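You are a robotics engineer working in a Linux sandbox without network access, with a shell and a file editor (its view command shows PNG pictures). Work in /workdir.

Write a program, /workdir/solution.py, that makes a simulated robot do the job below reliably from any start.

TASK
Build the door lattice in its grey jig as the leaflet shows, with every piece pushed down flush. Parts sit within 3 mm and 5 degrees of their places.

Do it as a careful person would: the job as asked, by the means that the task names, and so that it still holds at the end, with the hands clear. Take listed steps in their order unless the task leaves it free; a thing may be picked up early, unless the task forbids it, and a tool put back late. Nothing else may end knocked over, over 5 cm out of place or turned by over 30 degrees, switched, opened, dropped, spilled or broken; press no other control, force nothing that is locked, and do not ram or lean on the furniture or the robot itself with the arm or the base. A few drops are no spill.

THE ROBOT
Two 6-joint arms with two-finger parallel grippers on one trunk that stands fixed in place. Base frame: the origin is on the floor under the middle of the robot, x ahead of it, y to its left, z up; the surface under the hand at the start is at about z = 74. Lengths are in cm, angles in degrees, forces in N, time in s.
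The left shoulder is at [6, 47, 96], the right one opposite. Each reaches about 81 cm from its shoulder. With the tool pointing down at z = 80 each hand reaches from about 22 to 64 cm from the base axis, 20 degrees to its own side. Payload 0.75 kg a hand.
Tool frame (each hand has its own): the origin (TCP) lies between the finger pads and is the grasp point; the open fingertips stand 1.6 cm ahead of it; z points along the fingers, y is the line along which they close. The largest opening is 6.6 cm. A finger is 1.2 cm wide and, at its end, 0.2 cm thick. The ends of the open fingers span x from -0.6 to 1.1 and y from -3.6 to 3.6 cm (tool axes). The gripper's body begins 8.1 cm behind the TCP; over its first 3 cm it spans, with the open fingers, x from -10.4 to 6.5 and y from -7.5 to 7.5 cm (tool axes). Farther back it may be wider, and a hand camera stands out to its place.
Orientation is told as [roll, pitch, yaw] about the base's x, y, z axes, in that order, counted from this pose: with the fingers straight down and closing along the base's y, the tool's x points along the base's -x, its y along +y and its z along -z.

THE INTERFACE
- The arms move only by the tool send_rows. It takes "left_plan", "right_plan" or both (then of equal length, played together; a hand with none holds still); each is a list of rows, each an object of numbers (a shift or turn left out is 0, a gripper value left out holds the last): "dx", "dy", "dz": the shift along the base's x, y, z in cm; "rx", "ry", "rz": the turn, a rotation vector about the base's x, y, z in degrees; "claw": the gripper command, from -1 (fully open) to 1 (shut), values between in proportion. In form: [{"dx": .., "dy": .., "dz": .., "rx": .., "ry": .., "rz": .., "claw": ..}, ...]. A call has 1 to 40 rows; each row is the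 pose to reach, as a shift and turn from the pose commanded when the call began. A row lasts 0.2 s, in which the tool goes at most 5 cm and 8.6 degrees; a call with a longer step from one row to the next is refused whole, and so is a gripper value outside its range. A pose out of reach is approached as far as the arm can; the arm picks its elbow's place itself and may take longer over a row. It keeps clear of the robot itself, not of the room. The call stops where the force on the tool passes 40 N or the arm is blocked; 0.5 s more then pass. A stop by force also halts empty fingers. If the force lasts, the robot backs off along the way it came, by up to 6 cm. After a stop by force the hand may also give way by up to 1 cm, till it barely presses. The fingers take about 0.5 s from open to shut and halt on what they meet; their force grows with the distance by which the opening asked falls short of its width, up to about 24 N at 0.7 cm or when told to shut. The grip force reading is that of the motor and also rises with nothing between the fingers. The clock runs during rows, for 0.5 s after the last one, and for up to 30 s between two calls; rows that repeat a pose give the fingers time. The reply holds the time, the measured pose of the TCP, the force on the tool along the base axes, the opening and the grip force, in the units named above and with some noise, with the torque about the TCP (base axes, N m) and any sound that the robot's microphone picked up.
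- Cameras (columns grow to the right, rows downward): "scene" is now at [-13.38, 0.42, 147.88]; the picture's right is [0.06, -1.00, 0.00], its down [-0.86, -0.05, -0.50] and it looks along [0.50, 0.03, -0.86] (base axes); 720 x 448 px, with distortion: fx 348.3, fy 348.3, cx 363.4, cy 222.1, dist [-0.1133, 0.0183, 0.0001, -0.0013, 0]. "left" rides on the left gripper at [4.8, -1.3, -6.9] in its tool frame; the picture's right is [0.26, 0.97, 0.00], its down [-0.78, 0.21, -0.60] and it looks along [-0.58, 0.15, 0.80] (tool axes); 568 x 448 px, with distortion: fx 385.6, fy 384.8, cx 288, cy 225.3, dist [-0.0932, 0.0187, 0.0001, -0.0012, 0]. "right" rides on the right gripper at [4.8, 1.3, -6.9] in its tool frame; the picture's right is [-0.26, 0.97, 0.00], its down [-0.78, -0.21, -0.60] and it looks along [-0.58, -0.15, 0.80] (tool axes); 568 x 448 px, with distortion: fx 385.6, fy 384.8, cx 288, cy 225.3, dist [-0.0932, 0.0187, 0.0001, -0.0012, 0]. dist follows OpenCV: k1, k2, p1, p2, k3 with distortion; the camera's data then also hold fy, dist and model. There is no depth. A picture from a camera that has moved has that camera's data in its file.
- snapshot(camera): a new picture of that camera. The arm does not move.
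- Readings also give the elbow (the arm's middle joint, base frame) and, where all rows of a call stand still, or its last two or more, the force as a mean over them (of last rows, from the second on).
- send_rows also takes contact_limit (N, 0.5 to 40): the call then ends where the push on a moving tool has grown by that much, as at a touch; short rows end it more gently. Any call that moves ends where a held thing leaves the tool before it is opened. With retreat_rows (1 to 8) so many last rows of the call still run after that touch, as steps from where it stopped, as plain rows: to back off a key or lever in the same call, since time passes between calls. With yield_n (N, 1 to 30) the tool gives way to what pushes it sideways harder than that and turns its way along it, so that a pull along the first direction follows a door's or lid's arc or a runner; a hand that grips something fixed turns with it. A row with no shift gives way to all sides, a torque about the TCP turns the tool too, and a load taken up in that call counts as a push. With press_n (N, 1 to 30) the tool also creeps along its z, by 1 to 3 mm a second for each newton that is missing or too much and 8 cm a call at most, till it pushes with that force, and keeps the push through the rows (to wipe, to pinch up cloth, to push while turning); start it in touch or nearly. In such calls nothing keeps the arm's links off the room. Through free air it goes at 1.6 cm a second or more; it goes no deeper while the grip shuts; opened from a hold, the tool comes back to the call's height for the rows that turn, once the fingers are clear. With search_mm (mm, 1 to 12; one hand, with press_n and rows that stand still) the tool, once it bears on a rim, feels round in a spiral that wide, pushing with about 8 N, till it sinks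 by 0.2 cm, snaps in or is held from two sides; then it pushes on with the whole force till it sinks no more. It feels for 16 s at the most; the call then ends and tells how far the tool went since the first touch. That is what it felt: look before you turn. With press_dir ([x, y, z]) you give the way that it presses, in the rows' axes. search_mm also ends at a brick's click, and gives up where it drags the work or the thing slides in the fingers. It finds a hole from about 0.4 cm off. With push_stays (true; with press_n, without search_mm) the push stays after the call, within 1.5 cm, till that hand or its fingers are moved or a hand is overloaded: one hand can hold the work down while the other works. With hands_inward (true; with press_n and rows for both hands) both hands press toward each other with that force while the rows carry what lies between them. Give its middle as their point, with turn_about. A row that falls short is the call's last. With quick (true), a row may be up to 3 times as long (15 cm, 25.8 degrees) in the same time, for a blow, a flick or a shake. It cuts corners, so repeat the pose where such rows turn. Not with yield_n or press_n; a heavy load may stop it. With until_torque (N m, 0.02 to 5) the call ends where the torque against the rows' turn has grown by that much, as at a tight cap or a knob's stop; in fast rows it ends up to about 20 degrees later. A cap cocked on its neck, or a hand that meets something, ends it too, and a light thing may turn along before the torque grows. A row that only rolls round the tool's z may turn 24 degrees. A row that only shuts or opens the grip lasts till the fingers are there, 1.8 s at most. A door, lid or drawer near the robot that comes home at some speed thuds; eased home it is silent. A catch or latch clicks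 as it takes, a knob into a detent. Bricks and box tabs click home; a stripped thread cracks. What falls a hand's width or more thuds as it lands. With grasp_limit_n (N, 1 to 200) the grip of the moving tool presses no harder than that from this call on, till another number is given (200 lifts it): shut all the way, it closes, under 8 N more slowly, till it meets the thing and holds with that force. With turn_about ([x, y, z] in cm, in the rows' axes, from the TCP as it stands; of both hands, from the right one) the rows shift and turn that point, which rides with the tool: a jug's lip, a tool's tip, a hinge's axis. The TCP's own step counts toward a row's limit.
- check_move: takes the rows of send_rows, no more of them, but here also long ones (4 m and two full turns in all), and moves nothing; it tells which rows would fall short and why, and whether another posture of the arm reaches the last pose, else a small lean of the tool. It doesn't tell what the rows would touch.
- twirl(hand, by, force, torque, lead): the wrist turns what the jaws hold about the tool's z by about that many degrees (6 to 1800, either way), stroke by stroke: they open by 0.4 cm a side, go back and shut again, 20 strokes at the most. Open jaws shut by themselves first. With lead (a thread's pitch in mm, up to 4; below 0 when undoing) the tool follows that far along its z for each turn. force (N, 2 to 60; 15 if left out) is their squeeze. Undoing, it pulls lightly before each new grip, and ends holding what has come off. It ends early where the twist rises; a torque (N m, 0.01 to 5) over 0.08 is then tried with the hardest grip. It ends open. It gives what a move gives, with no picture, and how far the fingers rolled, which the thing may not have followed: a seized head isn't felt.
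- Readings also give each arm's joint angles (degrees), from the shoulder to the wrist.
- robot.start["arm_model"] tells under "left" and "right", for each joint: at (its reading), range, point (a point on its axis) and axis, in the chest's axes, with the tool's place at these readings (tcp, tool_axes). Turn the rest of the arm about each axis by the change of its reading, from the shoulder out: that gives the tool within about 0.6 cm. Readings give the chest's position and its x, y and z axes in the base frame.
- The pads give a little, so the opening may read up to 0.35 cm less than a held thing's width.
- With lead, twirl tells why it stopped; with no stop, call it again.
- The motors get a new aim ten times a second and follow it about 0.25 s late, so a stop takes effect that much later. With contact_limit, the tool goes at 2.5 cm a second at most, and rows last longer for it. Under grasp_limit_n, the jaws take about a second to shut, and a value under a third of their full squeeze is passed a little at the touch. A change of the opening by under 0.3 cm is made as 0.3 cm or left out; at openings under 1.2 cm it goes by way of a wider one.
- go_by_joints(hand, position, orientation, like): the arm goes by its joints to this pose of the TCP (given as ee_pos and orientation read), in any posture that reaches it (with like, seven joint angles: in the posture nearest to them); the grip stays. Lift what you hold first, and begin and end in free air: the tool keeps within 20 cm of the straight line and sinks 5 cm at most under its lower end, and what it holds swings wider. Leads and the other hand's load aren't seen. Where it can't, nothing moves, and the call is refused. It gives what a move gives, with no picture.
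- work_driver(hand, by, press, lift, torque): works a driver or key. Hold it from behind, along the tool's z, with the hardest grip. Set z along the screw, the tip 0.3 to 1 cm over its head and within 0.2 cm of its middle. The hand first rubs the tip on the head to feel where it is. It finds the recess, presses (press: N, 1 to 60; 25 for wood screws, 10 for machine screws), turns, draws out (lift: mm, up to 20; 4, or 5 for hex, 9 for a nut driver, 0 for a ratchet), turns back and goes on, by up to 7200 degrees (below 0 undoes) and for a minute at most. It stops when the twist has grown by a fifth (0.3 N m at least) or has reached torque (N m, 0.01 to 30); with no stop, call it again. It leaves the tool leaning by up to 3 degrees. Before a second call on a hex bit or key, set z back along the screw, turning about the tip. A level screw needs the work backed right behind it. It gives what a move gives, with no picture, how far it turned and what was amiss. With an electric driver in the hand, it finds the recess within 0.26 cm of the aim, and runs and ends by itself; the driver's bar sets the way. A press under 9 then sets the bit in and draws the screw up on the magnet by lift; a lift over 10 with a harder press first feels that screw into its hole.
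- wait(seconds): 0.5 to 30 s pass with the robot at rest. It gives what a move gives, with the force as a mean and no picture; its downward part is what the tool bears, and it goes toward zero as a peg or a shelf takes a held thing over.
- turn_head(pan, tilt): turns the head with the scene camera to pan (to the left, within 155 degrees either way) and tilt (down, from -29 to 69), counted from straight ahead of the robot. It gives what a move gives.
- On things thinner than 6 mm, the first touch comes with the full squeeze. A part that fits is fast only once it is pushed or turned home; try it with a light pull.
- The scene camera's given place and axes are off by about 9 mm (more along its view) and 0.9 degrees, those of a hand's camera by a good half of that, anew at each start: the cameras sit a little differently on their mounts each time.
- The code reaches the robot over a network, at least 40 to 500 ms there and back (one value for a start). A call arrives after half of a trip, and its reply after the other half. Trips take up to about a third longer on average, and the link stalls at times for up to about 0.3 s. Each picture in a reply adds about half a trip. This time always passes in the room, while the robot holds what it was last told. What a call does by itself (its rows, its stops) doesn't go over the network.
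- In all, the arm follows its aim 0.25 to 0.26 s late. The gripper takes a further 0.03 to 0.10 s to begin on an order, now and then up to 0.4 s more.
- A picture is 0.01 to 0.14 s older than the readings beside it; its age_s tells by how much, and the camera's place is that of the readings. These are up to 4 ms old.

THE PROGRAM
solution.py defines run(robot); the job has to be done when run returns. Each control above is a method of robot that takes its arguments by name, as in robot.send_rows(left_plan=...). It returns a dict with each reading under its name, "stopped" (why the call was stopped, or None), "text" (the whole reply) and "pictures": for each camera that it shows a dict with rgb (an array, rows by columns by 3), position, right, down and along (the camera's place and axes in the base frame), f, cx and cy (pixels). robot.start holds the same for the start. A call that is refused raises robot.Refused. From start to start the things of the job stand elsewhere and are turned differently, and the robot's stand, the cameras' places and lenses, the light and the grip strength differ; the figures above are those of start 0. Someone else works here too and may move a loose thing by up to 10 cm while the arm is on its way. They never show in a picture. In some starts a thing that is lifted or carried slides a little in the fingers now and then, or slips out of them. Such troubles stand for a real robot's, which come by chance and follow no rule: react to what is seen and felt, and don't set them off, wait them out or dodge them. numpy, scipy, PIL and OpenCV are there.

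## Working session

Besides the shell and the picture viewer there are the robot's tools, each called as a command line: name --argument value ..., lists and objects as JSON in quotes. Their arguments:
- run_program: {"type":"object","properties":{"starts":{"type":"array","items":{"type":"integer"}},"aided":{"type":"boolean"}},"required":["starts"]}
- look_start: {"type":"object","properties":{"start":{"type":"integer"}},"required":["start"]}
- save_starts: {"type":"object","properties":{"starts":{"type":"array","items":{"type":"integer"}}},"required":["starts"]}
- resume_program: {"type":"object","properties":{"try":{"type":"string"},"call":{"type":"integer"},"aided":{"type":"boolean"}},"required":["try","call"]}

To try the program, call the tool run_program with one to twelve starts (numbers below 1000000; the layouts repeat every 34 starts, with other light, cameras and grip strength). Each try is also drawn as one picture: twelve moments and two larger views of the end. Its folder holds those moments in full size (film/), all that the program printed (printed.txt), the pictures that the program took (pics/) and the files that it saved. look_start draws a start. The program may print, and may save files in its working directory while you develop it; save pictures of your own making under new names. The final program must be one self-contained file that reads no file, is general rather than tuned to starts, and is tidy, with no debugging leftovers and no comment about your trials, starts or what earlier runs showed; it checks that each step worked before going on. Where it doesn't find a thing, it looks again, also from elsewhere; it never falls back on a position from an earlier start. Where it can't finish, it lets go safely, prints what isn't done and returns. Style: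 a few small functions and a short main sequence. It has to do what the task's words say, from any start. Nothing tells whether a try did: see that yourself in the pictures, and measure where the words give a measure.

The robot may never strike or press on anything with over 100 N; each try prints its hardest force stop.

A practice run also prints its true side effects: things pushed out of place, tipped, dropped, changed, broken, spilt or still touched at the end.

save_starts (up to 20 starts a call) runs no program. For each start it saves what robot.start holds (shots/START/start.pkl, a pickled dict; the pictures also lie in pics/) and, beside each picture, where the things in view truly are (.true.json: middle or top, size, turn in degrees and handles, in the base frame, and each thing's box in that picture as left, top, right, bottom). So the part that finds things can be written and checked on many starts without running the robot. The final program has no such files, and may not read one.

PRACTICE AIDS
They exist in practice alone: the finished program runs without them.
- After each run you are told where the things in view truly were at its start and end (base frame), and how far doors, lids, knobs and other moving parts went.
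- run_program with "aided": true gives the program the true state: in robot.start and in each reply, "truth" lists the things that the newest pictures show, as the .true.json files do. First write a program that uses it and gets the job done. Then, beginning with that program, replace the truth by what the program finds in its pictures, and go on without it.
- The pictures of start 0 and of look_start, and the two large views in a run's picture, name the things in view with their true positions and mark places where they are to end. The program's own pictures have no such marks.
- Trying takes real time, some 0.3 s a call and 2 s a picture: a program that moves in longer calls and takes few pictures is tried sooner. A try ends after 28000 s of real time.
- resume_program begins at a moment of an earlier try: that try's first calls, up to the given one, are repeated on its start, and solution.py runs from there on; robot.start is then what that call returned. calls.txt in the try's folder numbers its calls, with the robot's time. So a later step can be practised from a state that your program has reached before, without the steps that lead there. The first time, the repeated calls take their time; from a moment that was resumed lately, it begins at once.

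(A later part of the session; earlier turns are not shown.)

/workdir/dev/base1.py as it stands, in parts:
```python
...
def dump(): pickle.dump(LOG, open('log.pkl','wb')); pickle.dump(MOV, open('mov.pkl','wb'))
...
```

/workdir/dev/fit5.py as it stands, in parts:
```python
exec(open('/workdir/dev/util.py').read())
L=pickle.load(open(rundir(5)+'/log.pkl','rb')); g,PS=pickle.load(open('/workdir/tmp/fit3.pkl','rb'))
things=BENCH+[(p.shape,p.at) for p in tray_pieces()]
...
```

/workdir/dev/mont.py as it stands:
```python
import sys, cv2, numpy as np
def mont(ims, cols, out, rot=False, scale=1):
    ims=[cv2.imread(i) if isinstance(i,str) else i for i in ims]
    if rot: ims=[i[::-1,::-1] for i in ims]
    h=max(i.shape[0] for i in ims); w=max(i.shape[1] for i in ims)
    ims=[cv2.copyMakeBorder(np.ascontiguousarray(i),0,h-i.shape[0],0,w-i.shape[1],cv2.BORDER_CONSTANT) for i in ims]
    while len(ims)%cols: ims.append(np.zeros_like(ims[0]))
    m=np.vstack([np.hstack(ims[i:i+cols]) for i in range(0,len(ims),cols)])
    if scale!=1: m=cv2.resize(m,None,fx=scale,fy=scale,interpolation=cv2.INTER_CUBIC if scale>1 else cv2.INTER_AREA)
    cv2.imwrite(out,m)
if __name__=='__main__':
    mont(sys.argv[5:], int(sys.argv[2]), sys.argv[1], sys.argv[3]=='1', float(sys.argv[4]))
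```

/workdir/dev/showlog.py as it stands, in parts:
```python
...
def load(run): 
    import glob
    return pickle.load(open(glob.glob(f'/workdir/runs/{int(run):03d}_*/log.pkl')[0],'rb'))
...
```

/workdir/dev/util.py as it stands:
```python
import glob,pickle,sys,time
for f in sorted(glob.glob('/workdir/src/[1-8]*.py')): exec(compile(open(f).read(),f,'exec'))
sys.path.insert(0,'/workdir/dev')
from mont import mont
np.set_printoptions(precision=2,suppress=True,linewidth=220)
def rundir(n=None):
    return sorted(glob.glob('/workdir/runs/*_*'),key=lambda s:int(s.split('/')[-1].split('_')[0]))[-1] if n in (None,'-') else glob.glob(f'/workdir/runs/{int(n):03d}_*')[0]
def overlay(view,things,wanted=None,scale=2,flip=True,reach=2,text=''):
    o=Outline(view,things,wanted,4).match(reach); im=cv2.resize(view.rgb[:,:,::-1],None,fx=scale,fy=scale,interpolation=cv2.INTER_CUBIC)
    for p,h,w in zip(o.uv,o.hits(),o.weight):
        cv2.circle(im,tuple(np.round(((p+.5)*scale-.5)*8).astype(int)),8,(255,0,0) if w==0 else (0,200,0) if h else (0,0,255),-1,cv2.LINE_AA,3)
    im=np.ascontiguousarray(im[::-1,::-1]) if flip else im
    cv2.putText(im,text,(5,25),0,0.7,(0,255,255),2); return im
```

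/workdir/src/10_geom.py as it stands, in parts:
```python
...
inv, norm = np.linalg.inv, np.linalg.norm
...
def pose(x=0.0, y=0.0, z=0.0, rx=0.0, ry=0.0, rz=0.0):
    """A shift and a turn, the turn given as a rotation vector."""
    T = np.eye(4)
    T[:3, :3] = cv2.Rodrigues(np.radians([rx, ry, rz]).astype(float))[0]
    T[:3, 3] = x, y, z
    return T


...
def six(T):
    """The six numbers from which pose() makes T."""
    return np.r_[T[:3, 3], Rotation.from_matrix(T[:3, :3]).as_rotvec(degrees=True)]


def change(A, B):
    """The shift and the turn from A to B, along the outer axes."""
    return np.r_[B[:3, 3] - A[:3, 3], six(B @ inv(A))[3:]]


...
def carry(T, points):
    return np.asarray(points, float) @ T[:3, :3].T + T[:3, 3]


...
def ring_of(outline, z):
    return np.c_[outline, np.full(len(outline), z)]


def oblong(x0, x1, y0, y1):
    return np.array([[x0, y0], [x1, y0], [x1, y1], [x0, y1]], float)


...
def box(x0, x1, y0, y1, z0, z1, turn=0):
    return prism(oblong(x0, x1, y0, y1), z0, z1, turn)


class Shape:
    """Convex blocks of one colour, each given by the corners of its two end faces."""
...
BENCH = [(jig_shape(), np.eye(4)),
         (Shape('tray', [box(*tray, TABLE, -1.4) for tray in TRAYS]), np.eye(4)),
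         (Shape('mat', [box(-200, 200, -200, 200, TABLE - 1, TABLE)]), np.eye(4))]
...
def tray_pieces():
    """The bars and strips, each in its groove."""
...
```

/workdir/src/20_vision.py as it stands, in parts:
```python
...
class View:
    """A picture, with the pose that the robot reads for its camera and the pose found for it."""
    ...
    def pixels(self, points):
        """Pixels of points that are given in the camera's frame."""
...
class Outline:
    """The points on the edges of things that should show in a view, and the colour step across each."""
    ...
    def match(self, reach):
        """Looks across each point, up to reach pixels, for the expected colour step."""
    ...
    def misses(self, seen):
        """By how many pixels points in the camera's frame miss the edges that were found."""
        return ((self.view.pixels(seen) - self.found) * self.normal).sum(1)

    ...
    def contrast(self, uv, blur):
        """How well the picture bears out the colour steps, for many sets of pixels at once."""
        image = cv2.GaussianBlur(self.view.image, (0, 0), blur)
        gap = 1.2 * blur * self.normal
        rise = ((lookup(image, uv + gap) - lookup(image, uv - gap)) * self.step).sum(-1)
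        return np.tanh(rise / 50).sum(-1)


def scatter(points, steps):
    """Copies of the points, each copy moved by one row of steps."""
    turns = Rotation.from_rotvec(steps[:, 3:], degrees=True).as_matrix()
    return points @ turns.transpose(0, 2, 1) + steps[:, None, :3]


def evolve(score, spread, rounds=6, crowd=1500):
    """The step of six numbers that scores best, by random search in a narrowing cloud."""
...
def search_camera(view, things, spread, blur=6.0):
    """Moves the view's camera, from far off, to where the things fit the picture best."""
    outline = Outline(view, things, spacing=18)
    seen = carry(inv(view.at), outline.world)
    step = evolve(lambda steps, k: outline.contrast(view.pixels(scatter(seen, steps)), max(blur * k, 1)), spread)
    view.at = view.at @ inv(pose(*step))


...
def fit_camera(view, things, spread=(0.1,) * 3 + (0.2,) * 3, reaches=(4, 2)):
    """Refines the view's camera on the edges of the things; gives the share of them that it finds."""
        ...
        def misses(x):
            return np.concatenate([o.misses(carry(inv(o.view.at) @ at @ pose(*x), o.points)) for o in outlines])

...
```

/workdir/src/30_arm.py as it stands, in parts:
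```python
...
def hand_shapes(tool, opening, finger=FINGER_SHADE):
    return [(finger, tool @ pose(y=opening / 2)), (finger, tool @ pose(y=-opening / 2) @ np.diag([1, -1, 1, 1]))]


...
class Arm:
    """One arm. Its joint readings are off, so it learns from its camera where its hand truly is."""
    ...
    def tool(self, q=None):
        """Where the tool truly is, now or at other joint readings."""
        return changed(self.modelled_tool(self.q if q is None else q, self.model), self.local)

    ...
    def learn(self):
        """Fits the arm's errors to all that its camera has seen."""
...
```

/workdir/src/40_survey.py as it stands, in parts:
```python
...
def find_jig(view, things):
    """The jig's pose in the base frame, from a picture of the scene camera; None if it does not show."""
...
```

```bash
cd /workdir && cat > dev/a5.py <<'EOF'
exec(open('/workdir/dev/util.py').read())
class R: pass
out={}
for d in ('runs/009_start0','runs/009_start1'):
    LOG,MOV,KEEP,start=pickle.load(open(d+'/log.pkl','rb'))
    r=R(); r.start=start
    things = BENCH + [(p.shape, p.at) for p in tray_pieces()]
    jig=find_jig(View(LOG[0]['pic']),things)
    ims=[]
    for side in ('left','right'):
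        a=Arm(r,side); a.jig=jig
        res=[]
        for k,(i,o,q) in enumerate([KEEP[side][0]]+KEEP[side][7:]+KEEP[side][1:7]):
            t=time.time()
            v=View(LOG[i]['pic']); a.q=q; a.opening=o
            v.at=a.tool()@a.camera; v.shades=hand_shapes(a.tool(),o); at0=v.at
            if k<1: search_camera(v,things,[1.5,1.5,1.5,3,3,3],12)
            elif k<4: search_camera(v,things,[.5,.5,.5,1,1,1],5)
            s=fit_camera(v,things,(1,)*3+(2,)*3,(5,3,2))
            print(side,k,round(s,2),six(inv(at0)@v.at),round(time.time()-t,2))
            a.sightings.append((q,v.at@inv(a.camera))); a.learn()
            res.append((i,o,q,v.at))
            if k<6: ims.append(overlay(v,things,scale=1))
        print(a.model)
        for q,T in a.sightings: print('  res',change(a.tool(q),T))
        out[d,side]=(res,a.model,jig)
    mont(ims,4,f'tmp/a5_{d[-1]}.png')
pickle.dump(out,open('tmp/a5.pkl','wb'))
EOF
python3 dev/a5.py
```

```text
left 0 0.81 [-1.14  1.37  2.29  0.8  -0.16 -1.73] 0.24
left 1 0.98 [-0.08  0.17  0.16  0.04  0.37  0.04] 0.14
left 2 0.99 [-0.26  0.25  0.27  0.2  -0.35 -0.47] 0.2
left 3 0.96 [-0.2  -0.1  -0.11  0.04  0.18 -0.22] 0.2
left 4 0.9 [-0.04  0.14  0.04  0.08 -0.14  0.1 ] 0.25
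left 5 0.86 [ 0.04 -0.05 -0.01 -0.09  0.01  0.  ] 0.15
left 6 0.79 [ 0.   -0.04  0.01 -0.05 -0.09  0.01] 0.14
left 7 0.96 [-0.01 -0.02 -0.01 -0.03 -0.01  0.04] 0.09
left 8 0.95 [-0.01 -0.    0.   -0.02 -0.    0.04] 0.09
left 9 0.94 [-0.02 -0.   -0.   -0.01  0.01  0.05] 0.09
left 10 0.94 [-0.02  0.01 -0.   -0.01  0.01  0.05] 0.09
left 11 0.94 [-0.04  0.02  0.    0.04  0.04  0.05] 0.08
left 12 0.94 [-0.01  0.   -0.   -0.01  0.02  0.05] 0.08
[ 0.49 -0.06 -0.02 -1.97  0.6  -0.75 -0.01 -0.02 -0.21  0.06  1.86 -1.7  -0.07  0.02 -0.03 -0.35 -0.09  0.77 -0.43 -0.4  -0.02]
  res [ 0.    0.02  0.03 -0.01  0.02  0.01]
  res [ 0.   -0.01 -0.   -0.03 -0.01  0.01]
  res [0.02 0.01 0.01 0.   0.08 0.02]
  res [ 0.   -0.01 -0.02 -0.    0.02  0.04]
  res [ 0.01  0.   -0.   -0.01 -0.01 -0.  ]
  res [-0.    0.02 -0.01  0.01 -0.05  0.03]
  res [-0.    0.01 -0.03 -0.04  0.03 -0.03]
  res [-0.01  0.01 -0.01 -0.01 -0.02 -0.01]
  res [ 0.   -0.   -0.   -0.   -0.02 -0.01]
  res [-0.01 -0.01  0.    0.02 -0.02 -0.02]
  res [-0.   -0.01  0.01  0.02 -0.02 -0.02]
  res [ 0.   -0.03  0.01  0.07  0.02 -0.01]
  res [-0.   -0.01  0.01  0.03 -0.02 -0.02]
right 0 0.53 [-2.97  0.89 -0.8   0.74  2.14  1.82] 0.23
right 1 0.91 [ 0.01 -0.19 -0.13 -0.05  0.27  0.45] 0.18
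right 2 0.72 [-0.23 -0.34 -0.35 -0.28 -0.47 -0.38] 0.18
right 3 0.92 [-0.2   0.02  0.06 -0.21 -0.06 -0.22] 0.32
right 4 0.7 [-0.01 -0.31 -0.12  0.   -0.08  0.1 ] 0.13
right 5 0.59 [-0.12 -0.05  0.03  0.07  0.38  0.21] 0.06
right 6 0.78 [-0.04  0.11 -0.01  0.14  0.03 -0.02] 0.12
right 7 0.8 [ 0.04  0.02 -0.02  0.03 -0.08 -0.07] 0.09
right 8 0.77 [ 0.02  0.02  0.    0.03 -0.05 -0.04] 0.09
right 9 0.76 [-0.01  0.01 -0.    0.04 -0.03 -0.04] 0.09
right 10 0.74 [-0.01  0.04  0.    0.05 -0.03 -0.04] 0.09
right 11 0.71 [ 0.02  0.   -0.02  0.03 -0.03 -0.02] 0.1
right 12 0.69 [ 0.   -0.02 -0.01 -0.   -0.01 -0.01] 0.1
[-1.09  0.35 -0.17  3.35 -0.09 -2.02 -0.02 -0.    0.02  0.09  1.36 -2.2   0.25  0.24 -0.07  0.53 -0.02 -0.92  0.23 -0.04 -0.05]
  res [ 0.02 -0.01 -0.01 -0.02  0.01 -0.  ]
  res [-0.   -0.    0.01 -0.07  0.02 -0.02]
  res [-0.02  0.   -0.    0.02 -0.05 -0.02]
  res [-0.   -0.02  0.01  0.06  0.01 -0.02]
  res [ 0.01  0.02 -0.02  0.06 -0.03 -0.03]
  res [-0.02 -0.03 -0.05  0.33 -0.11  0.03]
  res [0.03 0.   0.02 0.01 0.05 0.04]
  res [-0.01  0.02  0.01 -0.06 -0.01 -0.  ]
  res [ 0.    0.02  0.   -0.03 -0.    0.  ]
  res [ 0.   -0.01  0.   -0.04  0.02  0.01]
  res [ 0.03 -0.    0.02 -0.05  0.02  0.01]
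  res [-0.01  0.01  0.01 -0.03  0.01 -0.  ]
  res [-0.02 -0.   -0.01 -0.01 -0.01  0.  ]
left 0 0.81 [ 1.96  0.94  1.96  1.99 -3.86  1.7 ] 0.23
left 1 0.91 [ 0.45  0.34  0.06  1.57 -1.52  2.31] 0.16
left 2 0.92 [-0.43  0.59  0.56  0.18 -0.2  -0.16] 0.24
left 3 0.98 [-0.2   0.05  0.12 -0.22  0.04 -0.02] 0.23
left 4 0.89 [-0.09  0.28 -0.03  0.25 -0.18  0.33] 0.23
left 5 0.82 [ 0.06 -0.14 -0.04 -0.12  0.12  0.12] 0.15
left 6 0.79 [-0.01 -0.08 -0.01 -0.04 -0.02  0.08] 0.14
left 7 0.95 [-0.    0.01 -0.01 -0.   -0.05  0.01] 0.09
left 8 0.93 [-0.    0.   -0.01 -0.03 -0.04  0.02] 0.09
left 9 0.95 [-0.01  0.01  0.01 -0.02 -0.03  0.04] 0.09
left 10 0.95 [-0.01  0.01  0.01  0.02  0.02  0.04] 0.09
left 11 0.95 [-0.03  0.02  0.02  0.04 -0.    0.01] 0.09
left 12 0.94 [-0.03  0.02 -0.01  0.05  0.02  0.02] 0.09
[ 1.16 -0.61  0.44 -2.72  1.29  5.18  0.    0.01 -0.09 -0.07  1.33  0.17 -0.03 -0.23  0.38 -0.73  0.62  1.2  -0.33 -0.2   0.1 ]
  res [ 0.03  0.04  0.   -0.07  0.03  0.  ]
  res [-0.    0.01 -0.02 -0.05 -0.    0.04]
  res [-0.   -0.    0.04 -0.01  0.22  0.01]
  res [ 0.01 -0.02 -0.02 -0.05 -0.02 -0.01]
  res [-0.   -0.01  0.01  0.03  0.    0.03]
  res [-0.02  0.   -0.02  0.12 -0.07  0.01]
  res [-0.02  0.03 -0.03  0.01 -0.03 -0.04]
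  res [-0.    0.01  0.02 -0.02  0.01 -0.01]
  res [-0.01  0.01  0.01 -0.03 -0.02 -0.02]
  res [-0.   -0.01  0.   -0.01 -0.03 -0.04]
  res [ 0.01 -0.   -0.    0.04 -0.01 -0.01]
  res [ 0.01 -0.03 -0.01  0.01  0.03 -0.01]
  res [-0.   -0.02  0.01  0.05  0.03 -0.01]
right 0 0.82 [ 1.04  0.55  0.82 -1.89 -1.47 -1.01] 0.23
right 1 0.92 [ 0.11  0.16  0.07  0.13 -0.02  0.01] 0.15
right 2 0.93 [ 0.01 -0.14 -0.22  0.29  0.41  0.49] 0.18
right 3 0.85 [-0.06 -0.05 -0.07 -0.04  0.    0.  ] 0.32
right 4 0.83 [ 0.   -0.06  0.03 -0.04  0.03 -0.02] 0.14
right 5 0.57 [-0.03 -0.05  0.03 -0.11  0.06  0.01] 0.12
right 6 0.74 [-0.    0.04  0.01  0.06  0.08 -0.01] 0.1
right 7 0.83 [ 0.   -0.   -0.01  0.   -0.01 -0.02] 0.09
right 8 0.81 [ 0.02  0.   -0.01  0.01 -0.04 -0.02] 0.1
right 9 0.78 [0.02 0.02 0.   0.   0.01 0.  ] 0.09
right 10 0.75 [ 0.    0.02  0.   -0.   -0.02 -0.01] 0.09
right 11 0.79 [ 0.01  0.03  0.01  0.04 -0.   -0.01] 0.09
right 12 0.83 [-0.   -0.01  0.02  0.01 -0.   -0.01] 0.09
[ 1.29  0.35 -0.38 -2.48 -0.85  2.07 -0.01  0.06 -0.11  0.18  1.14  0.06  0.02 -0.04 -0.05  0.01  0.63 -0.08  0.05 -0.25  0.05]
  res [-0.01 -0.01  0.   -0.02  0.   -0.02]
  res [ 0.01  0.01 -0.02 -0.02  0.03 -0.03]
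  res [-0.01 -0.01  0.03  0.03  0.03 -0.01]
  res [ 0.01 -0.02  0.02  0.02  0.01 -0.  ]
  res [ 0.01  0.01 -0.02  0.01 -0.02  0.01]
  res [-0.01 -0.01 -0.03  0.01 -0.1   0.03]
  res [ 0.    0.01  0.   -0.    0.04  0.05]
  res [-0.01 -0.01  0.   -0.01 -0.    0.01]
  res [-0.02  0.    0.   -0.03 -0.01 -0.01]
  res [-0.    0.02  0.01  0.01  0.    0.01]
  res [ 0.01  0.    0.01 -0.01 -0.01 -0.01]
  res [ 0.02  0.02  0.01 -0.02  0.03  0.  ]
  res [ 0.   -0.   -0.02 -0.01  0.    0.01]
```

View /workdir/tmp/a5_0.png

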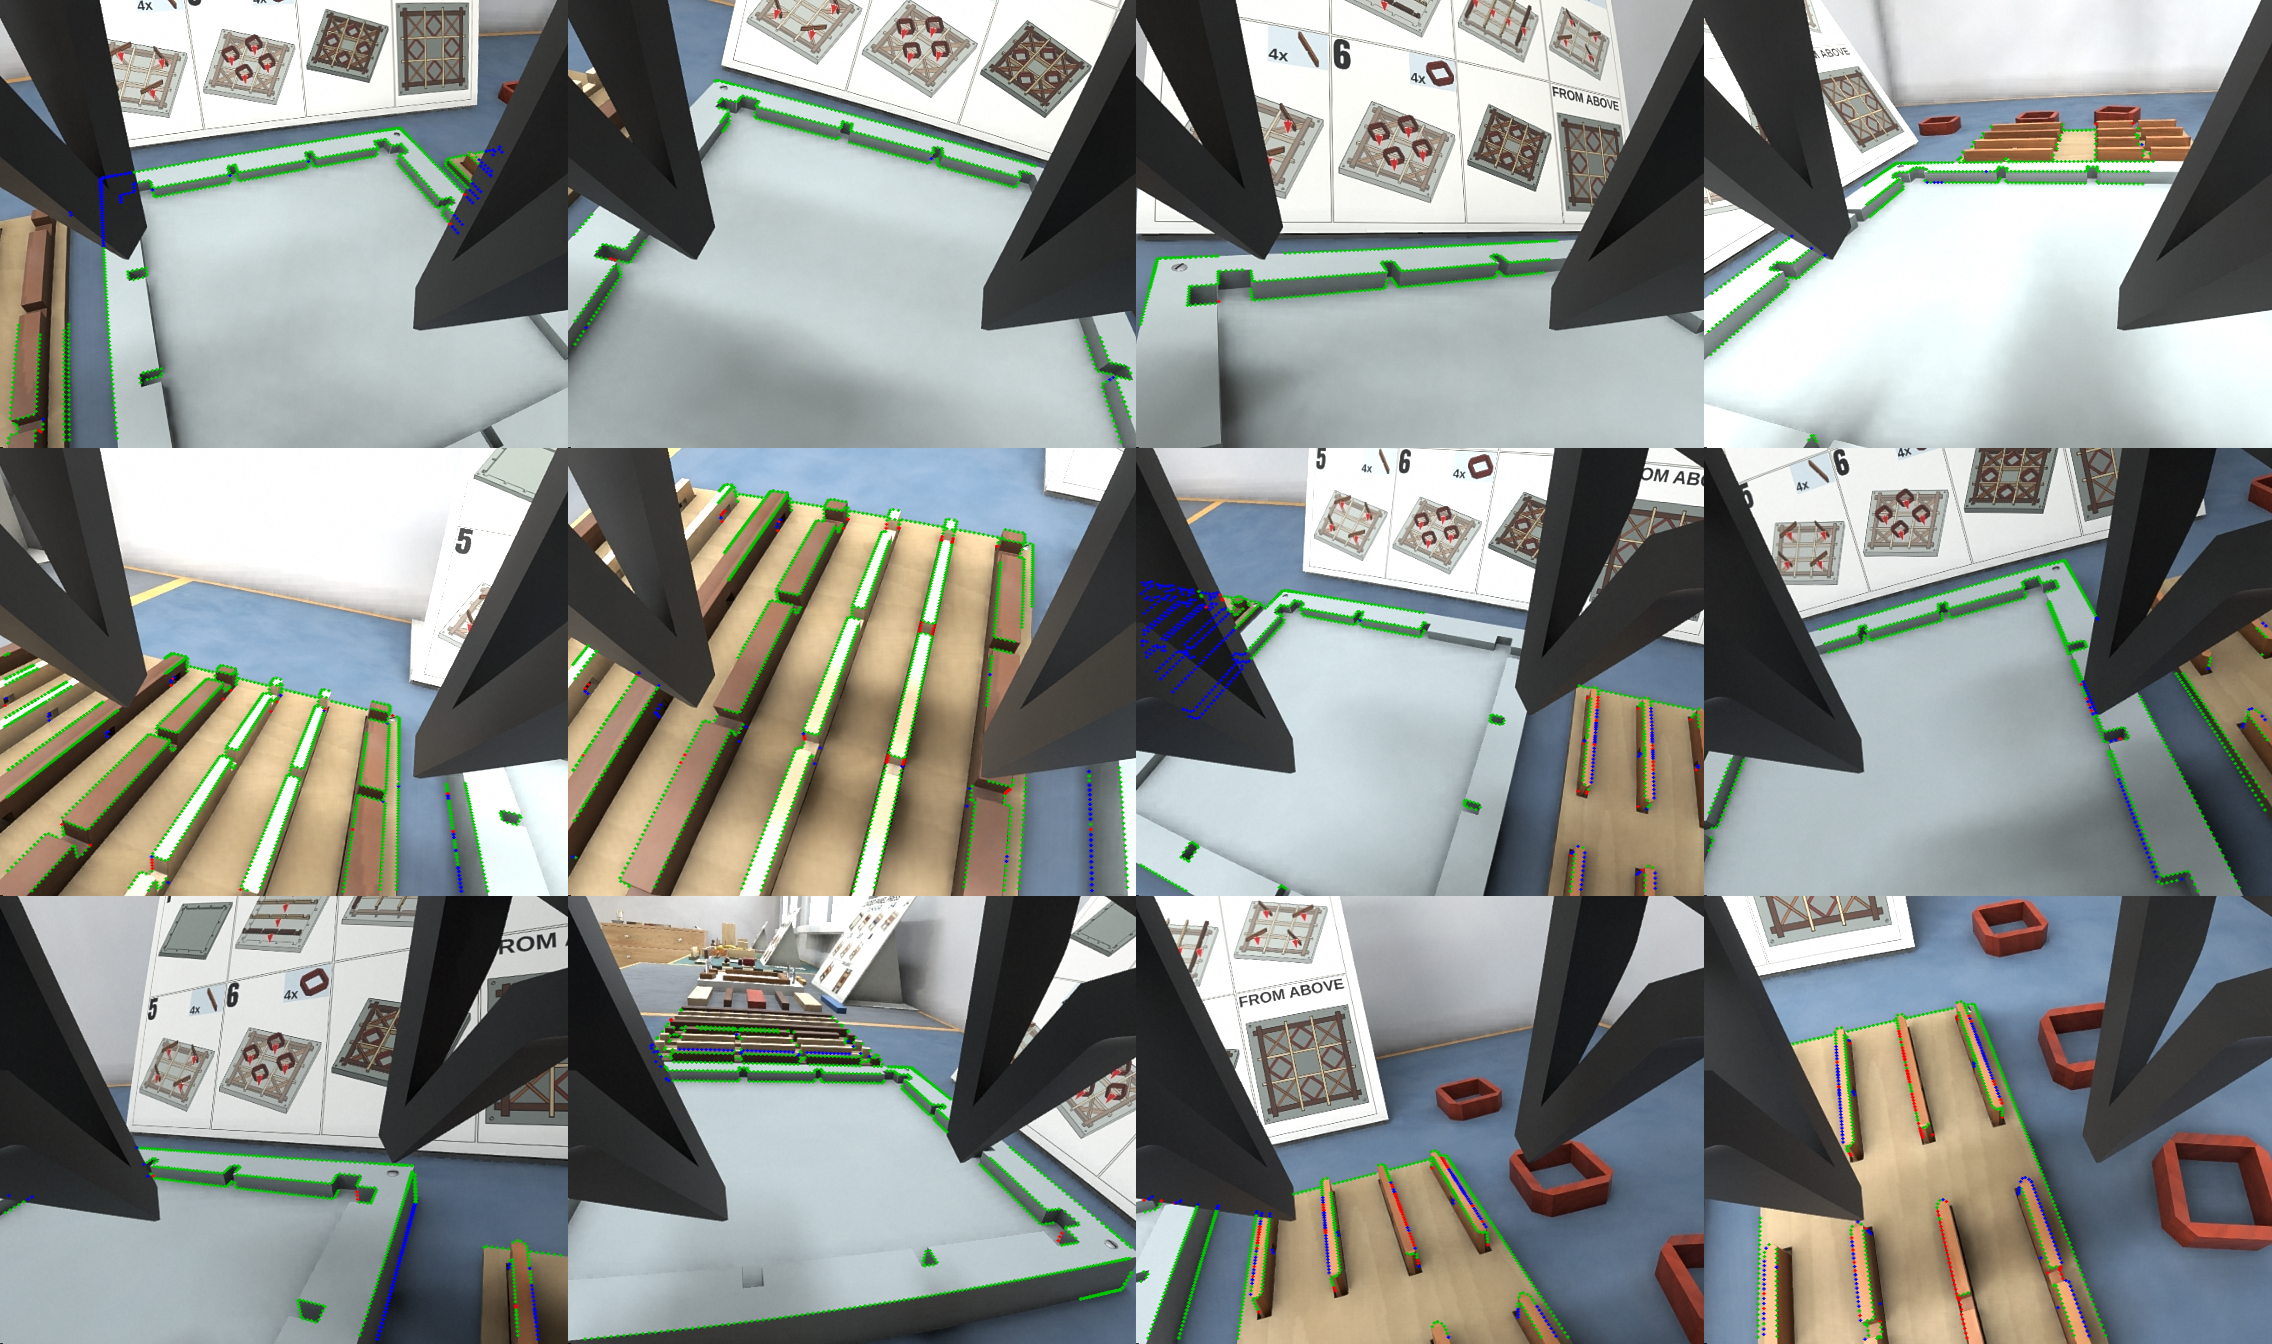

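```bash
cd /workdir && python3 dev/mont.py tmp/f.png 4 1 0.8 runs/009_start0/pics/0{09,11,13,16,18,21,23}_left.png runs/009_start0/pics/0{45,47,50,52,54,57,59}_right.png
```

```text
(no output)
```

View /workdir/tmp/f.png

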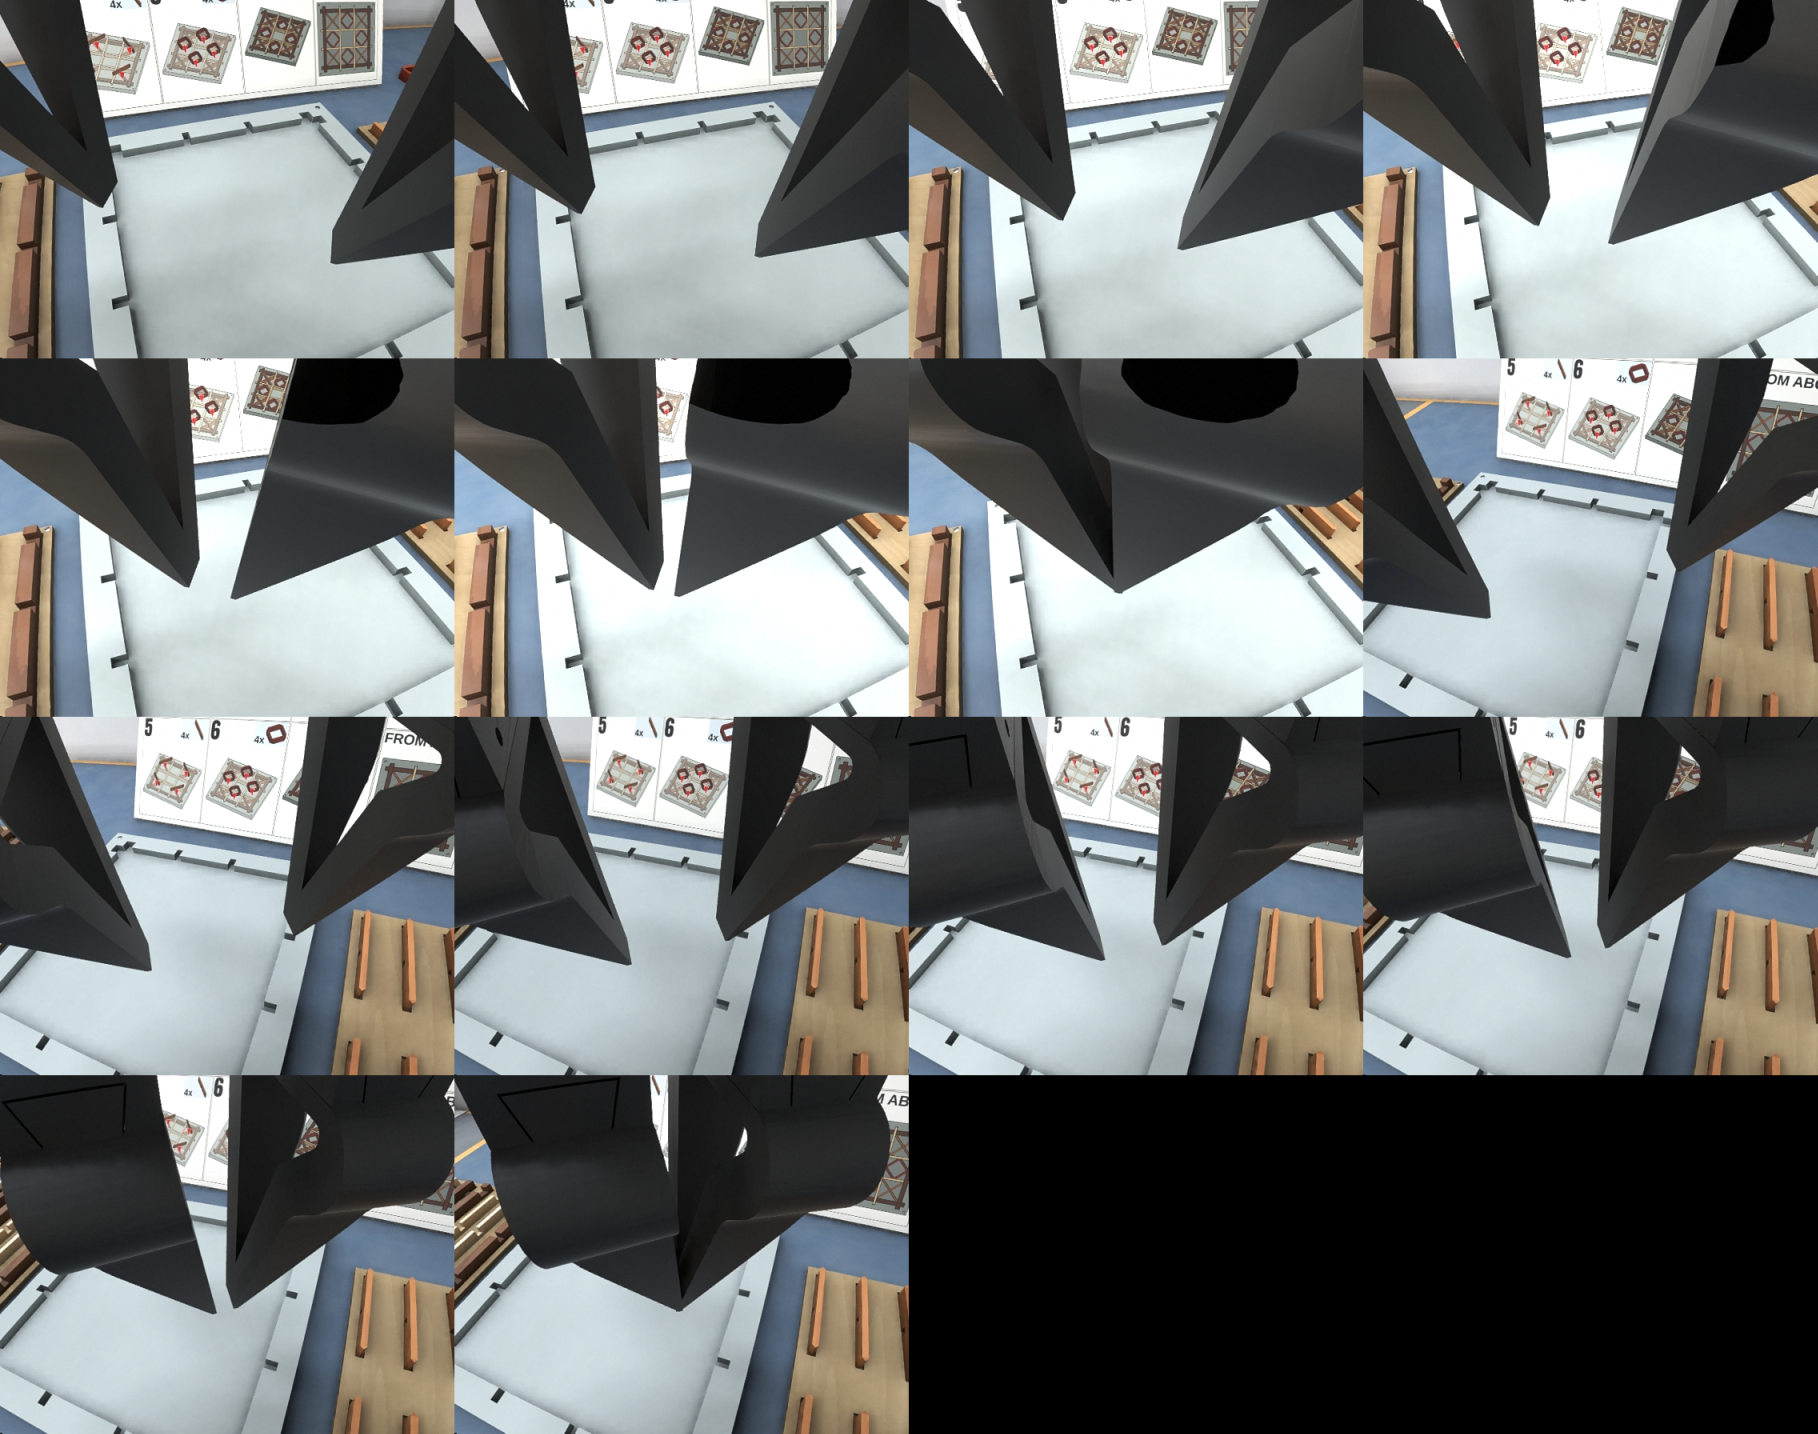

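```bash
cd /workdir && cat > dev/a6.py <<'EOF'
exec(open('/workdir/dev/util.py').read())
class R: pass
out=pickle.load(open('tmp/a5.pkl','rb'))
BACK=(Shape('jig',[box(-200,200,-200,200,20,21)]),np.eye(4))
def tipshape(f,z=-1.5):
    tip = ring_of(oblong(*f[:4]), f[8]); waist = ring_of(oblong(*f[4:8]), z)
    return Shape('robot',[(tip,waist)])
f0=np.array([-0.25,0.75,0,0.12,-1.6,1.44,0.28,1.52,1.6])
data=[]
for d in ('runs/009_start0','runs/009_start1'):
    LOG,MOV,KEEP,start=pickle.load(open(d+'/log.pkl','rb'))
    r=R(); r.start=start
    for side in ('left','right'):
        a=Arm(r,side); m=out[d,side][1]
        cam=pose(*m[15:])@a.given_camera
        data.append(dict(given=a.given_camera,cam=cam,kin=cam,views=[(View(LOG[i]['pic']),o) for i,o,q in KEEP[side][:6]]))
f=f0.copy()
def outl(D,f,reach,spacing=3):
    res=[]
    for v,o in D['views']:
        v.at=D['cam']; th=hand_shapes(np.eye(4),o,tipshape(f))+[BACK]
        O=Outline(v,th,[0,1],spacing); 
        keep=O.points[:,2]>-1.4
        for n in ('owner','points','step','uv','normal','world'): setattr(O,n,getattr(O,n)[keep])
        res.append((O.match(reach),o))
    return res
for D in data:
    os_=outl(D,f,2,10)
    step=evolve(lambda s,k: sum(O.contrast(O.view.pixels(scatter(carry(inv(D['cam']),O.world),s)),max(10*k,1)) for O,o in os_),[.3,.3,.3,.5,.5,.5])
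    D['cam']=D['cam']@inv(pose(*step)); print(step)
for it,reach in enumerate((10,8,6,4,3,2,2)):
    OS=[outl(D,f,reach) for D in data]
    def coords(P,f):
        t=(f[8]-P[:,2])/(f[8]+1.5); lo=np.outer(1-t,f[[0,2]])+np.outer(t,f[[4,6]]); hi=np.outer(1-t,f[[1,3]])+np.outer(t,f[[5,7]])
        return t,(P[:,:2]-lo)/(hi-lo)
    C=[[coords(O.points,f) for O,o in os_] for os_ in OS]
    def res(x):
        g=f+x[:9]; r=[]
        for k,(D,os_) in enumerate(zip(data,OS)):
            cam=D['cam']@pose(*x[9+6*k:15+6*k])
            for (O,o),(t,u) in zip(os_,C[k]):
                lo=np.outer(1-t,g[[0,2]])+np.outer(t,g[[4,6]]); hi=np.outer(1-t,g[[1,3]])+np.outer(t,g[[5,7]])
                P=np.c_[lo+u*(hi-lo),g[8]-t*(g[8]+1.5)]; P[:,1]=(P[:,1]+o/2)*np.where(O.owner==0,1,-1)
                r.append(O.weight*O.misses(carry(inv(cam),P)))
            r.append(six(inv(D['kin'])@cam)/[.1,.1,.1,.5,.5,.5])
        r.append((g-f0)/np.r_[[.3]*8,.05])
        return np.concatenate(r)
    s=least_squares(res,np.zeros(33),loss='cauchy',f_scale=max(reach/4,.5),max_nfev=20)
    f=f+s.x[:9]
    for k,D in enumerate(data): D['cam']=D['cam']@pose(*s.x[9+6*k:15+6*k])
    print(reach,np.round(f,3).tolist(),np.median(np.abs(s.fun)))
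ims=[]
for D in data:
    print(six(D['cam']@inv(D['given'])),six(D['kin']@inv(D['given'])), D['cam'][:3,3]-D['given'][:3,3], D['kin'][:3,3]-D['given'][:3,3])
    for v,o in D['views'][::2]:
        v.at=D['cam']; ims.append(overlay(v,hand_shapes(np.eye(4),o,tipshape(f))+[BACK],[0,1],scale=1))
mont(ims,3,'tmp/a6.png')
EOF
python3 dev/a6.py
```

```text
[ 0.01  0.13 -0.3   0.43  0.08 -0.21]
[-0.09  0.1  -0.21  0.59  0.24 -0.15]
[ 0.1   0.06 -0.34  0.11 -0.47  0.61]
[-0.02  0.06 -0.24  0.34 -0.33  0.19]
10 [-0.069, 0.92, -0.007, 0.167, -1.216, 1.495, 0.313, 1.543, 1.601] 0.17460821593770526
8 [0.026, 1.022, -0.007, 0.16, -1.192, 1.566, 0.314, 1.545, 1.642] 0.17221924312412518
6 [0.146, 1.141, -0.007, 0.159, -1.15, 1.643, 0.321, 1.563, 1.693] 0.16888601477930715
4 [0.33, 1.323, -0.007, 0.158, -1.098, 1.766, 0.335, 1.602, 1.798] 0.1669410806483253
3 [0.439, 1.431, -0.007, 0.157, -1.067, 1.832, 0.341, 1.614, 1.839] 0.16039763143870314
2 [0.515, 1.506, -0.007, 0.155, -1.044, 1.874, 0.345, 1.62, 1.865] 0.1578828170589492
2 [0.464, 1.455, -0.007, 0.156, -1.055, 1.841, 0.34, 1.609, 1.836] 0.15806469227658088
[ 0.24 -0.09  1.13 -0.47  4.32 -0.01] [-0.35 -0.09  0.77 -0.43 -0.4  -0.02] [-0.3  -0.15  0.8 ] [-0.3  -0.15  0.81]
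[ 0.96  0.01 -0.74  0.23  4.76  0.32] [ 0.53 -0.02 -0.92  0.23 -0.04 -0.05] [ 0.36  0.07 -1.1 ] [ 0.53  0.01 -0.92]
[-0.14  0.64  1.62 -0.43  4.51 -0.64] [-0.73  0.62  1.2  -0.33 -0.2   0.1 ] [-0.72  0.53  1.28] [-0.7   0.59  1.23]
[ 0.48  0.68  0.2  -0.03  4.52  0.1 ] [ 0.01  0.63 -0.08  0.05 -0.25  0.05] [-0.08  0.68 -0.15] [ 0.04  0.64 -0.06]
```

View /workdir/tmp/a6.png

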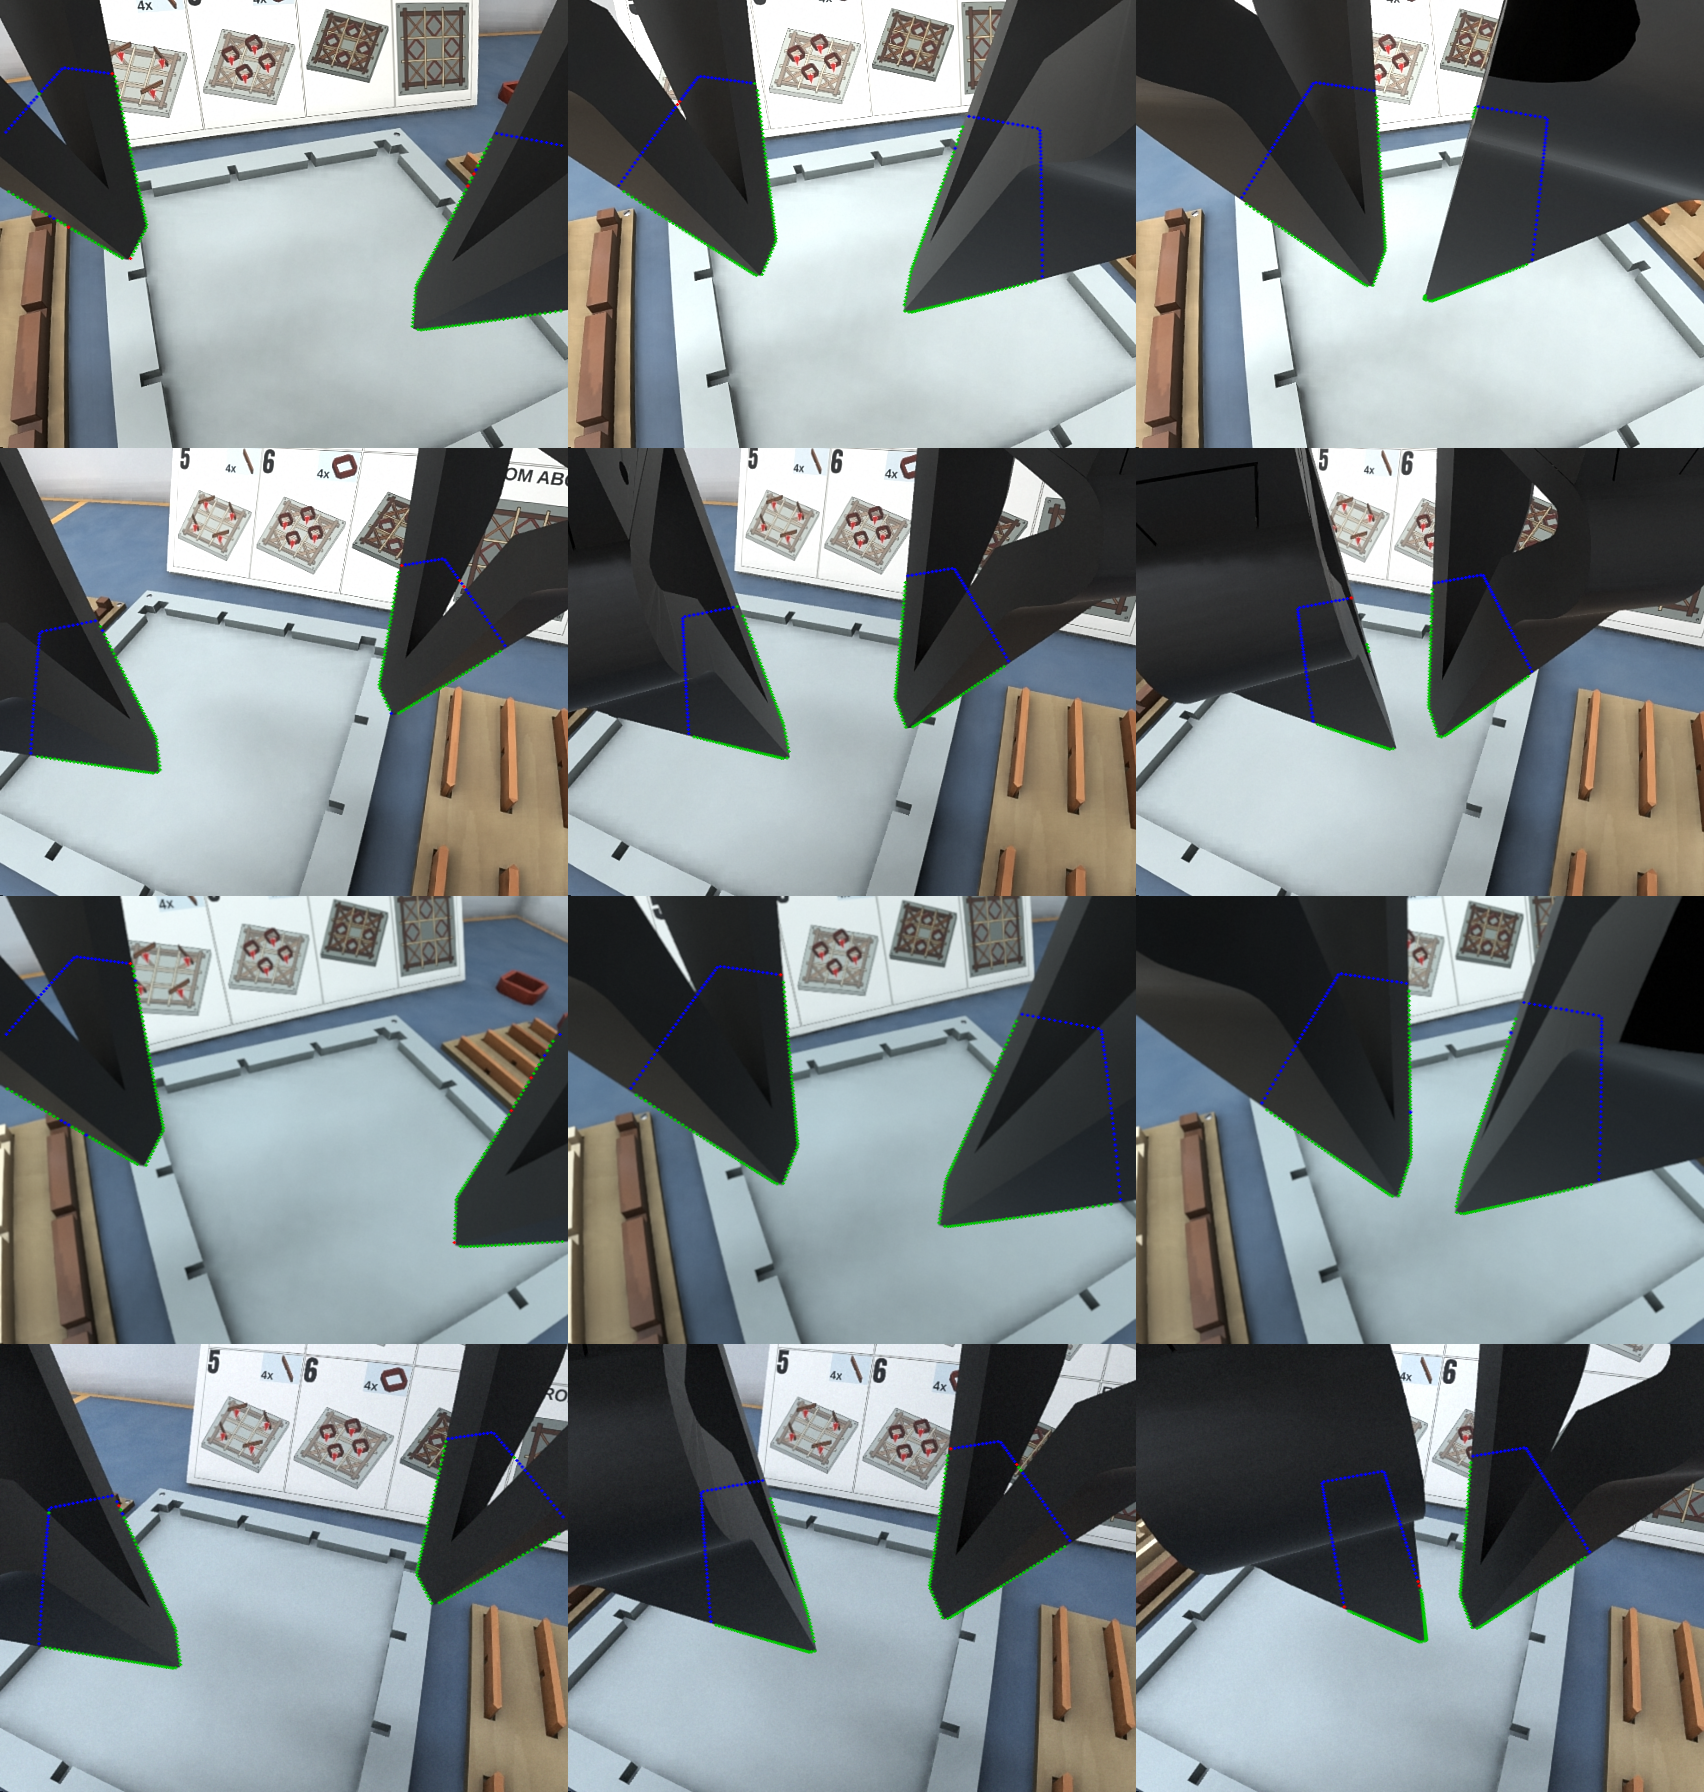

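```bash
cd /workdir && python3 - <<'EOF'
s=open('dev/a6.py').read()
s=s.replace("tip = ring_of(oblong(*f[:4]), f[8]);","tip = ring_of(oblong(*f[:4]), f[8]); tip[[1,2],2]+=f[9];")
s=s.replace("1.52,1.6])","1.52,1.6,0.07])")
s=s.replace("""        t=(f[8]-P[:,2])/(f[8]+1.5); lo=np.outer(1-t,f[[0,2]])+np.outer(t,f[[4,6]]); hi=np.outer(1-t,f[[1,3]])+np.outer(t,f[[5,7]])
        return t,(P[:,:2]-lo)/(hi-lo)""","""        u=np.zeros((len(P),2))
        for _ in range(6):
            zt=f[8]+u[:,0]*f[9]
            t=(zt-P[:,2])/(zt+1.5); lo=np.outer(1-t,f[[0,2]])+np.outer(t,f[[4,6]]); hi=np.outer(1-t,f[[1,3]])+np.outer(t,f[[5,7]])
            u=(P[:,:2]-lo)/(hi-lo)
        return t,u""")
s=s.replace("g=f+x[:9]","g=f+x[:10]").replace("x[9+6*k:15+6*k]","x[10+6*k:16+6*k]").replace("np.zeros(33)","np.zeros(34)").replace("f+s.x[:9]","f+s.x[:10]")
s=s.replace("g[8]-t*(g[8]+1.5)]","(g[8]+u[:,0]*g[9])*(1-t)-1.5*t]")
s=s.replace("r.append(O.weight*O.misses(carry(inv(cam),P)))","m=O.weight*O.misses(carry(inv(cam),P)); c=max(reach/4,.5); r.append(np.sign(m)*c*np.sqrt(np.log1p((m/c)**2)))")
s=s.replace("loss='cauchy',f_scale=max(reach/4,.5),","").replace("np.r_[[.3]*8,.05]","np.r_[[.5]*8,.3,.3]").replace("[.1,.1,.1,.5,.5,.5])\n        r.app","[.05,.05,.05,.1,.1,.3])\n        r.app")
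open('dev/a6.py','w').write(s)
EOF
python3 dev/a6.py
```

```text
[-0.09 -0.02 -0.18 -0.29  0.59  0.26]
[ 0.    0.02 -0.1   0.33 -0.3   0.3 ]
[ 0.12  0.09 -0.14  0.78 -0.78  0.52]
[ 0.03  0.05 -0.07  0.56 -0.56  0.17]
10 [-0.143, 0.832, -0.013, 0.144, -1.277, 1.433, 0.321, 1.627, 1.534, 0.063] 0.15475756056693987
8 [-0.145, 0.83, -0.013, 0.144, -1.299, 1.416, 0.319, 1.651, 1.537, 0.066] 0.14143461377153388
6 [-0.145, 0.827, -0.014, 0.145, -1.303, 1.435, 0.323, 1.597, 1.534, 0.075] 0.13264782551966925
4 [-0.145, 0.827, -0.014, 0.144, -1.296, 1.42, 0.32, 1.655, 1.533, 0.076] 0.12618765851747835
3 [-0.145, 0.825, -0.014, 0.144, -1.299, 1.435, 0.323, 1.621, 1.531, 0.083] 0.1262489900277825
2 [-0.142, 0.825, -0.015, 0.142, -1.299, 1.429, 0.322, 1.65, 1.528, 0.087] 0.11320093126516549
2 [-0.142, 0.824, -0.015, 0.142, -1.3, 1.431, 0.322, 1.654, 1.529, 0.087] 0.11442762735300338
[-0.33 -0.08  0.8  -0.38 -0.39 -0.06] [-0.35 -0.09  0.77 -0.43 -0.4  -0.02] [-0.28 -0.14  0.84] [-0.3  -0.15  0.81]
[ 0.55  0.   -0.99  0.04 -0.09  0.23] [ 0.53 -0.02 -0.92  0.23 -0.04 -0.05] [ 0.55  0.02 -0.98] [ 0.53  0.01 -0.92]
[-0.75  0.64  1.26  0.04 -0.29 -0.51] [-0.73  0.62  1.2  -0.33 -0.2   0.1 ] [-0.72  0.6   1.28] [-0.7   0.59  1.23]
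[-0.01  0.68 -0.1  -0.02 -0.28  0.13] [ 0.01  0.63 -0.08  0.05 -0.25  0.05] [ 0.02  0.68 -0.08] [ 0.04  0.64 -0.06]
```

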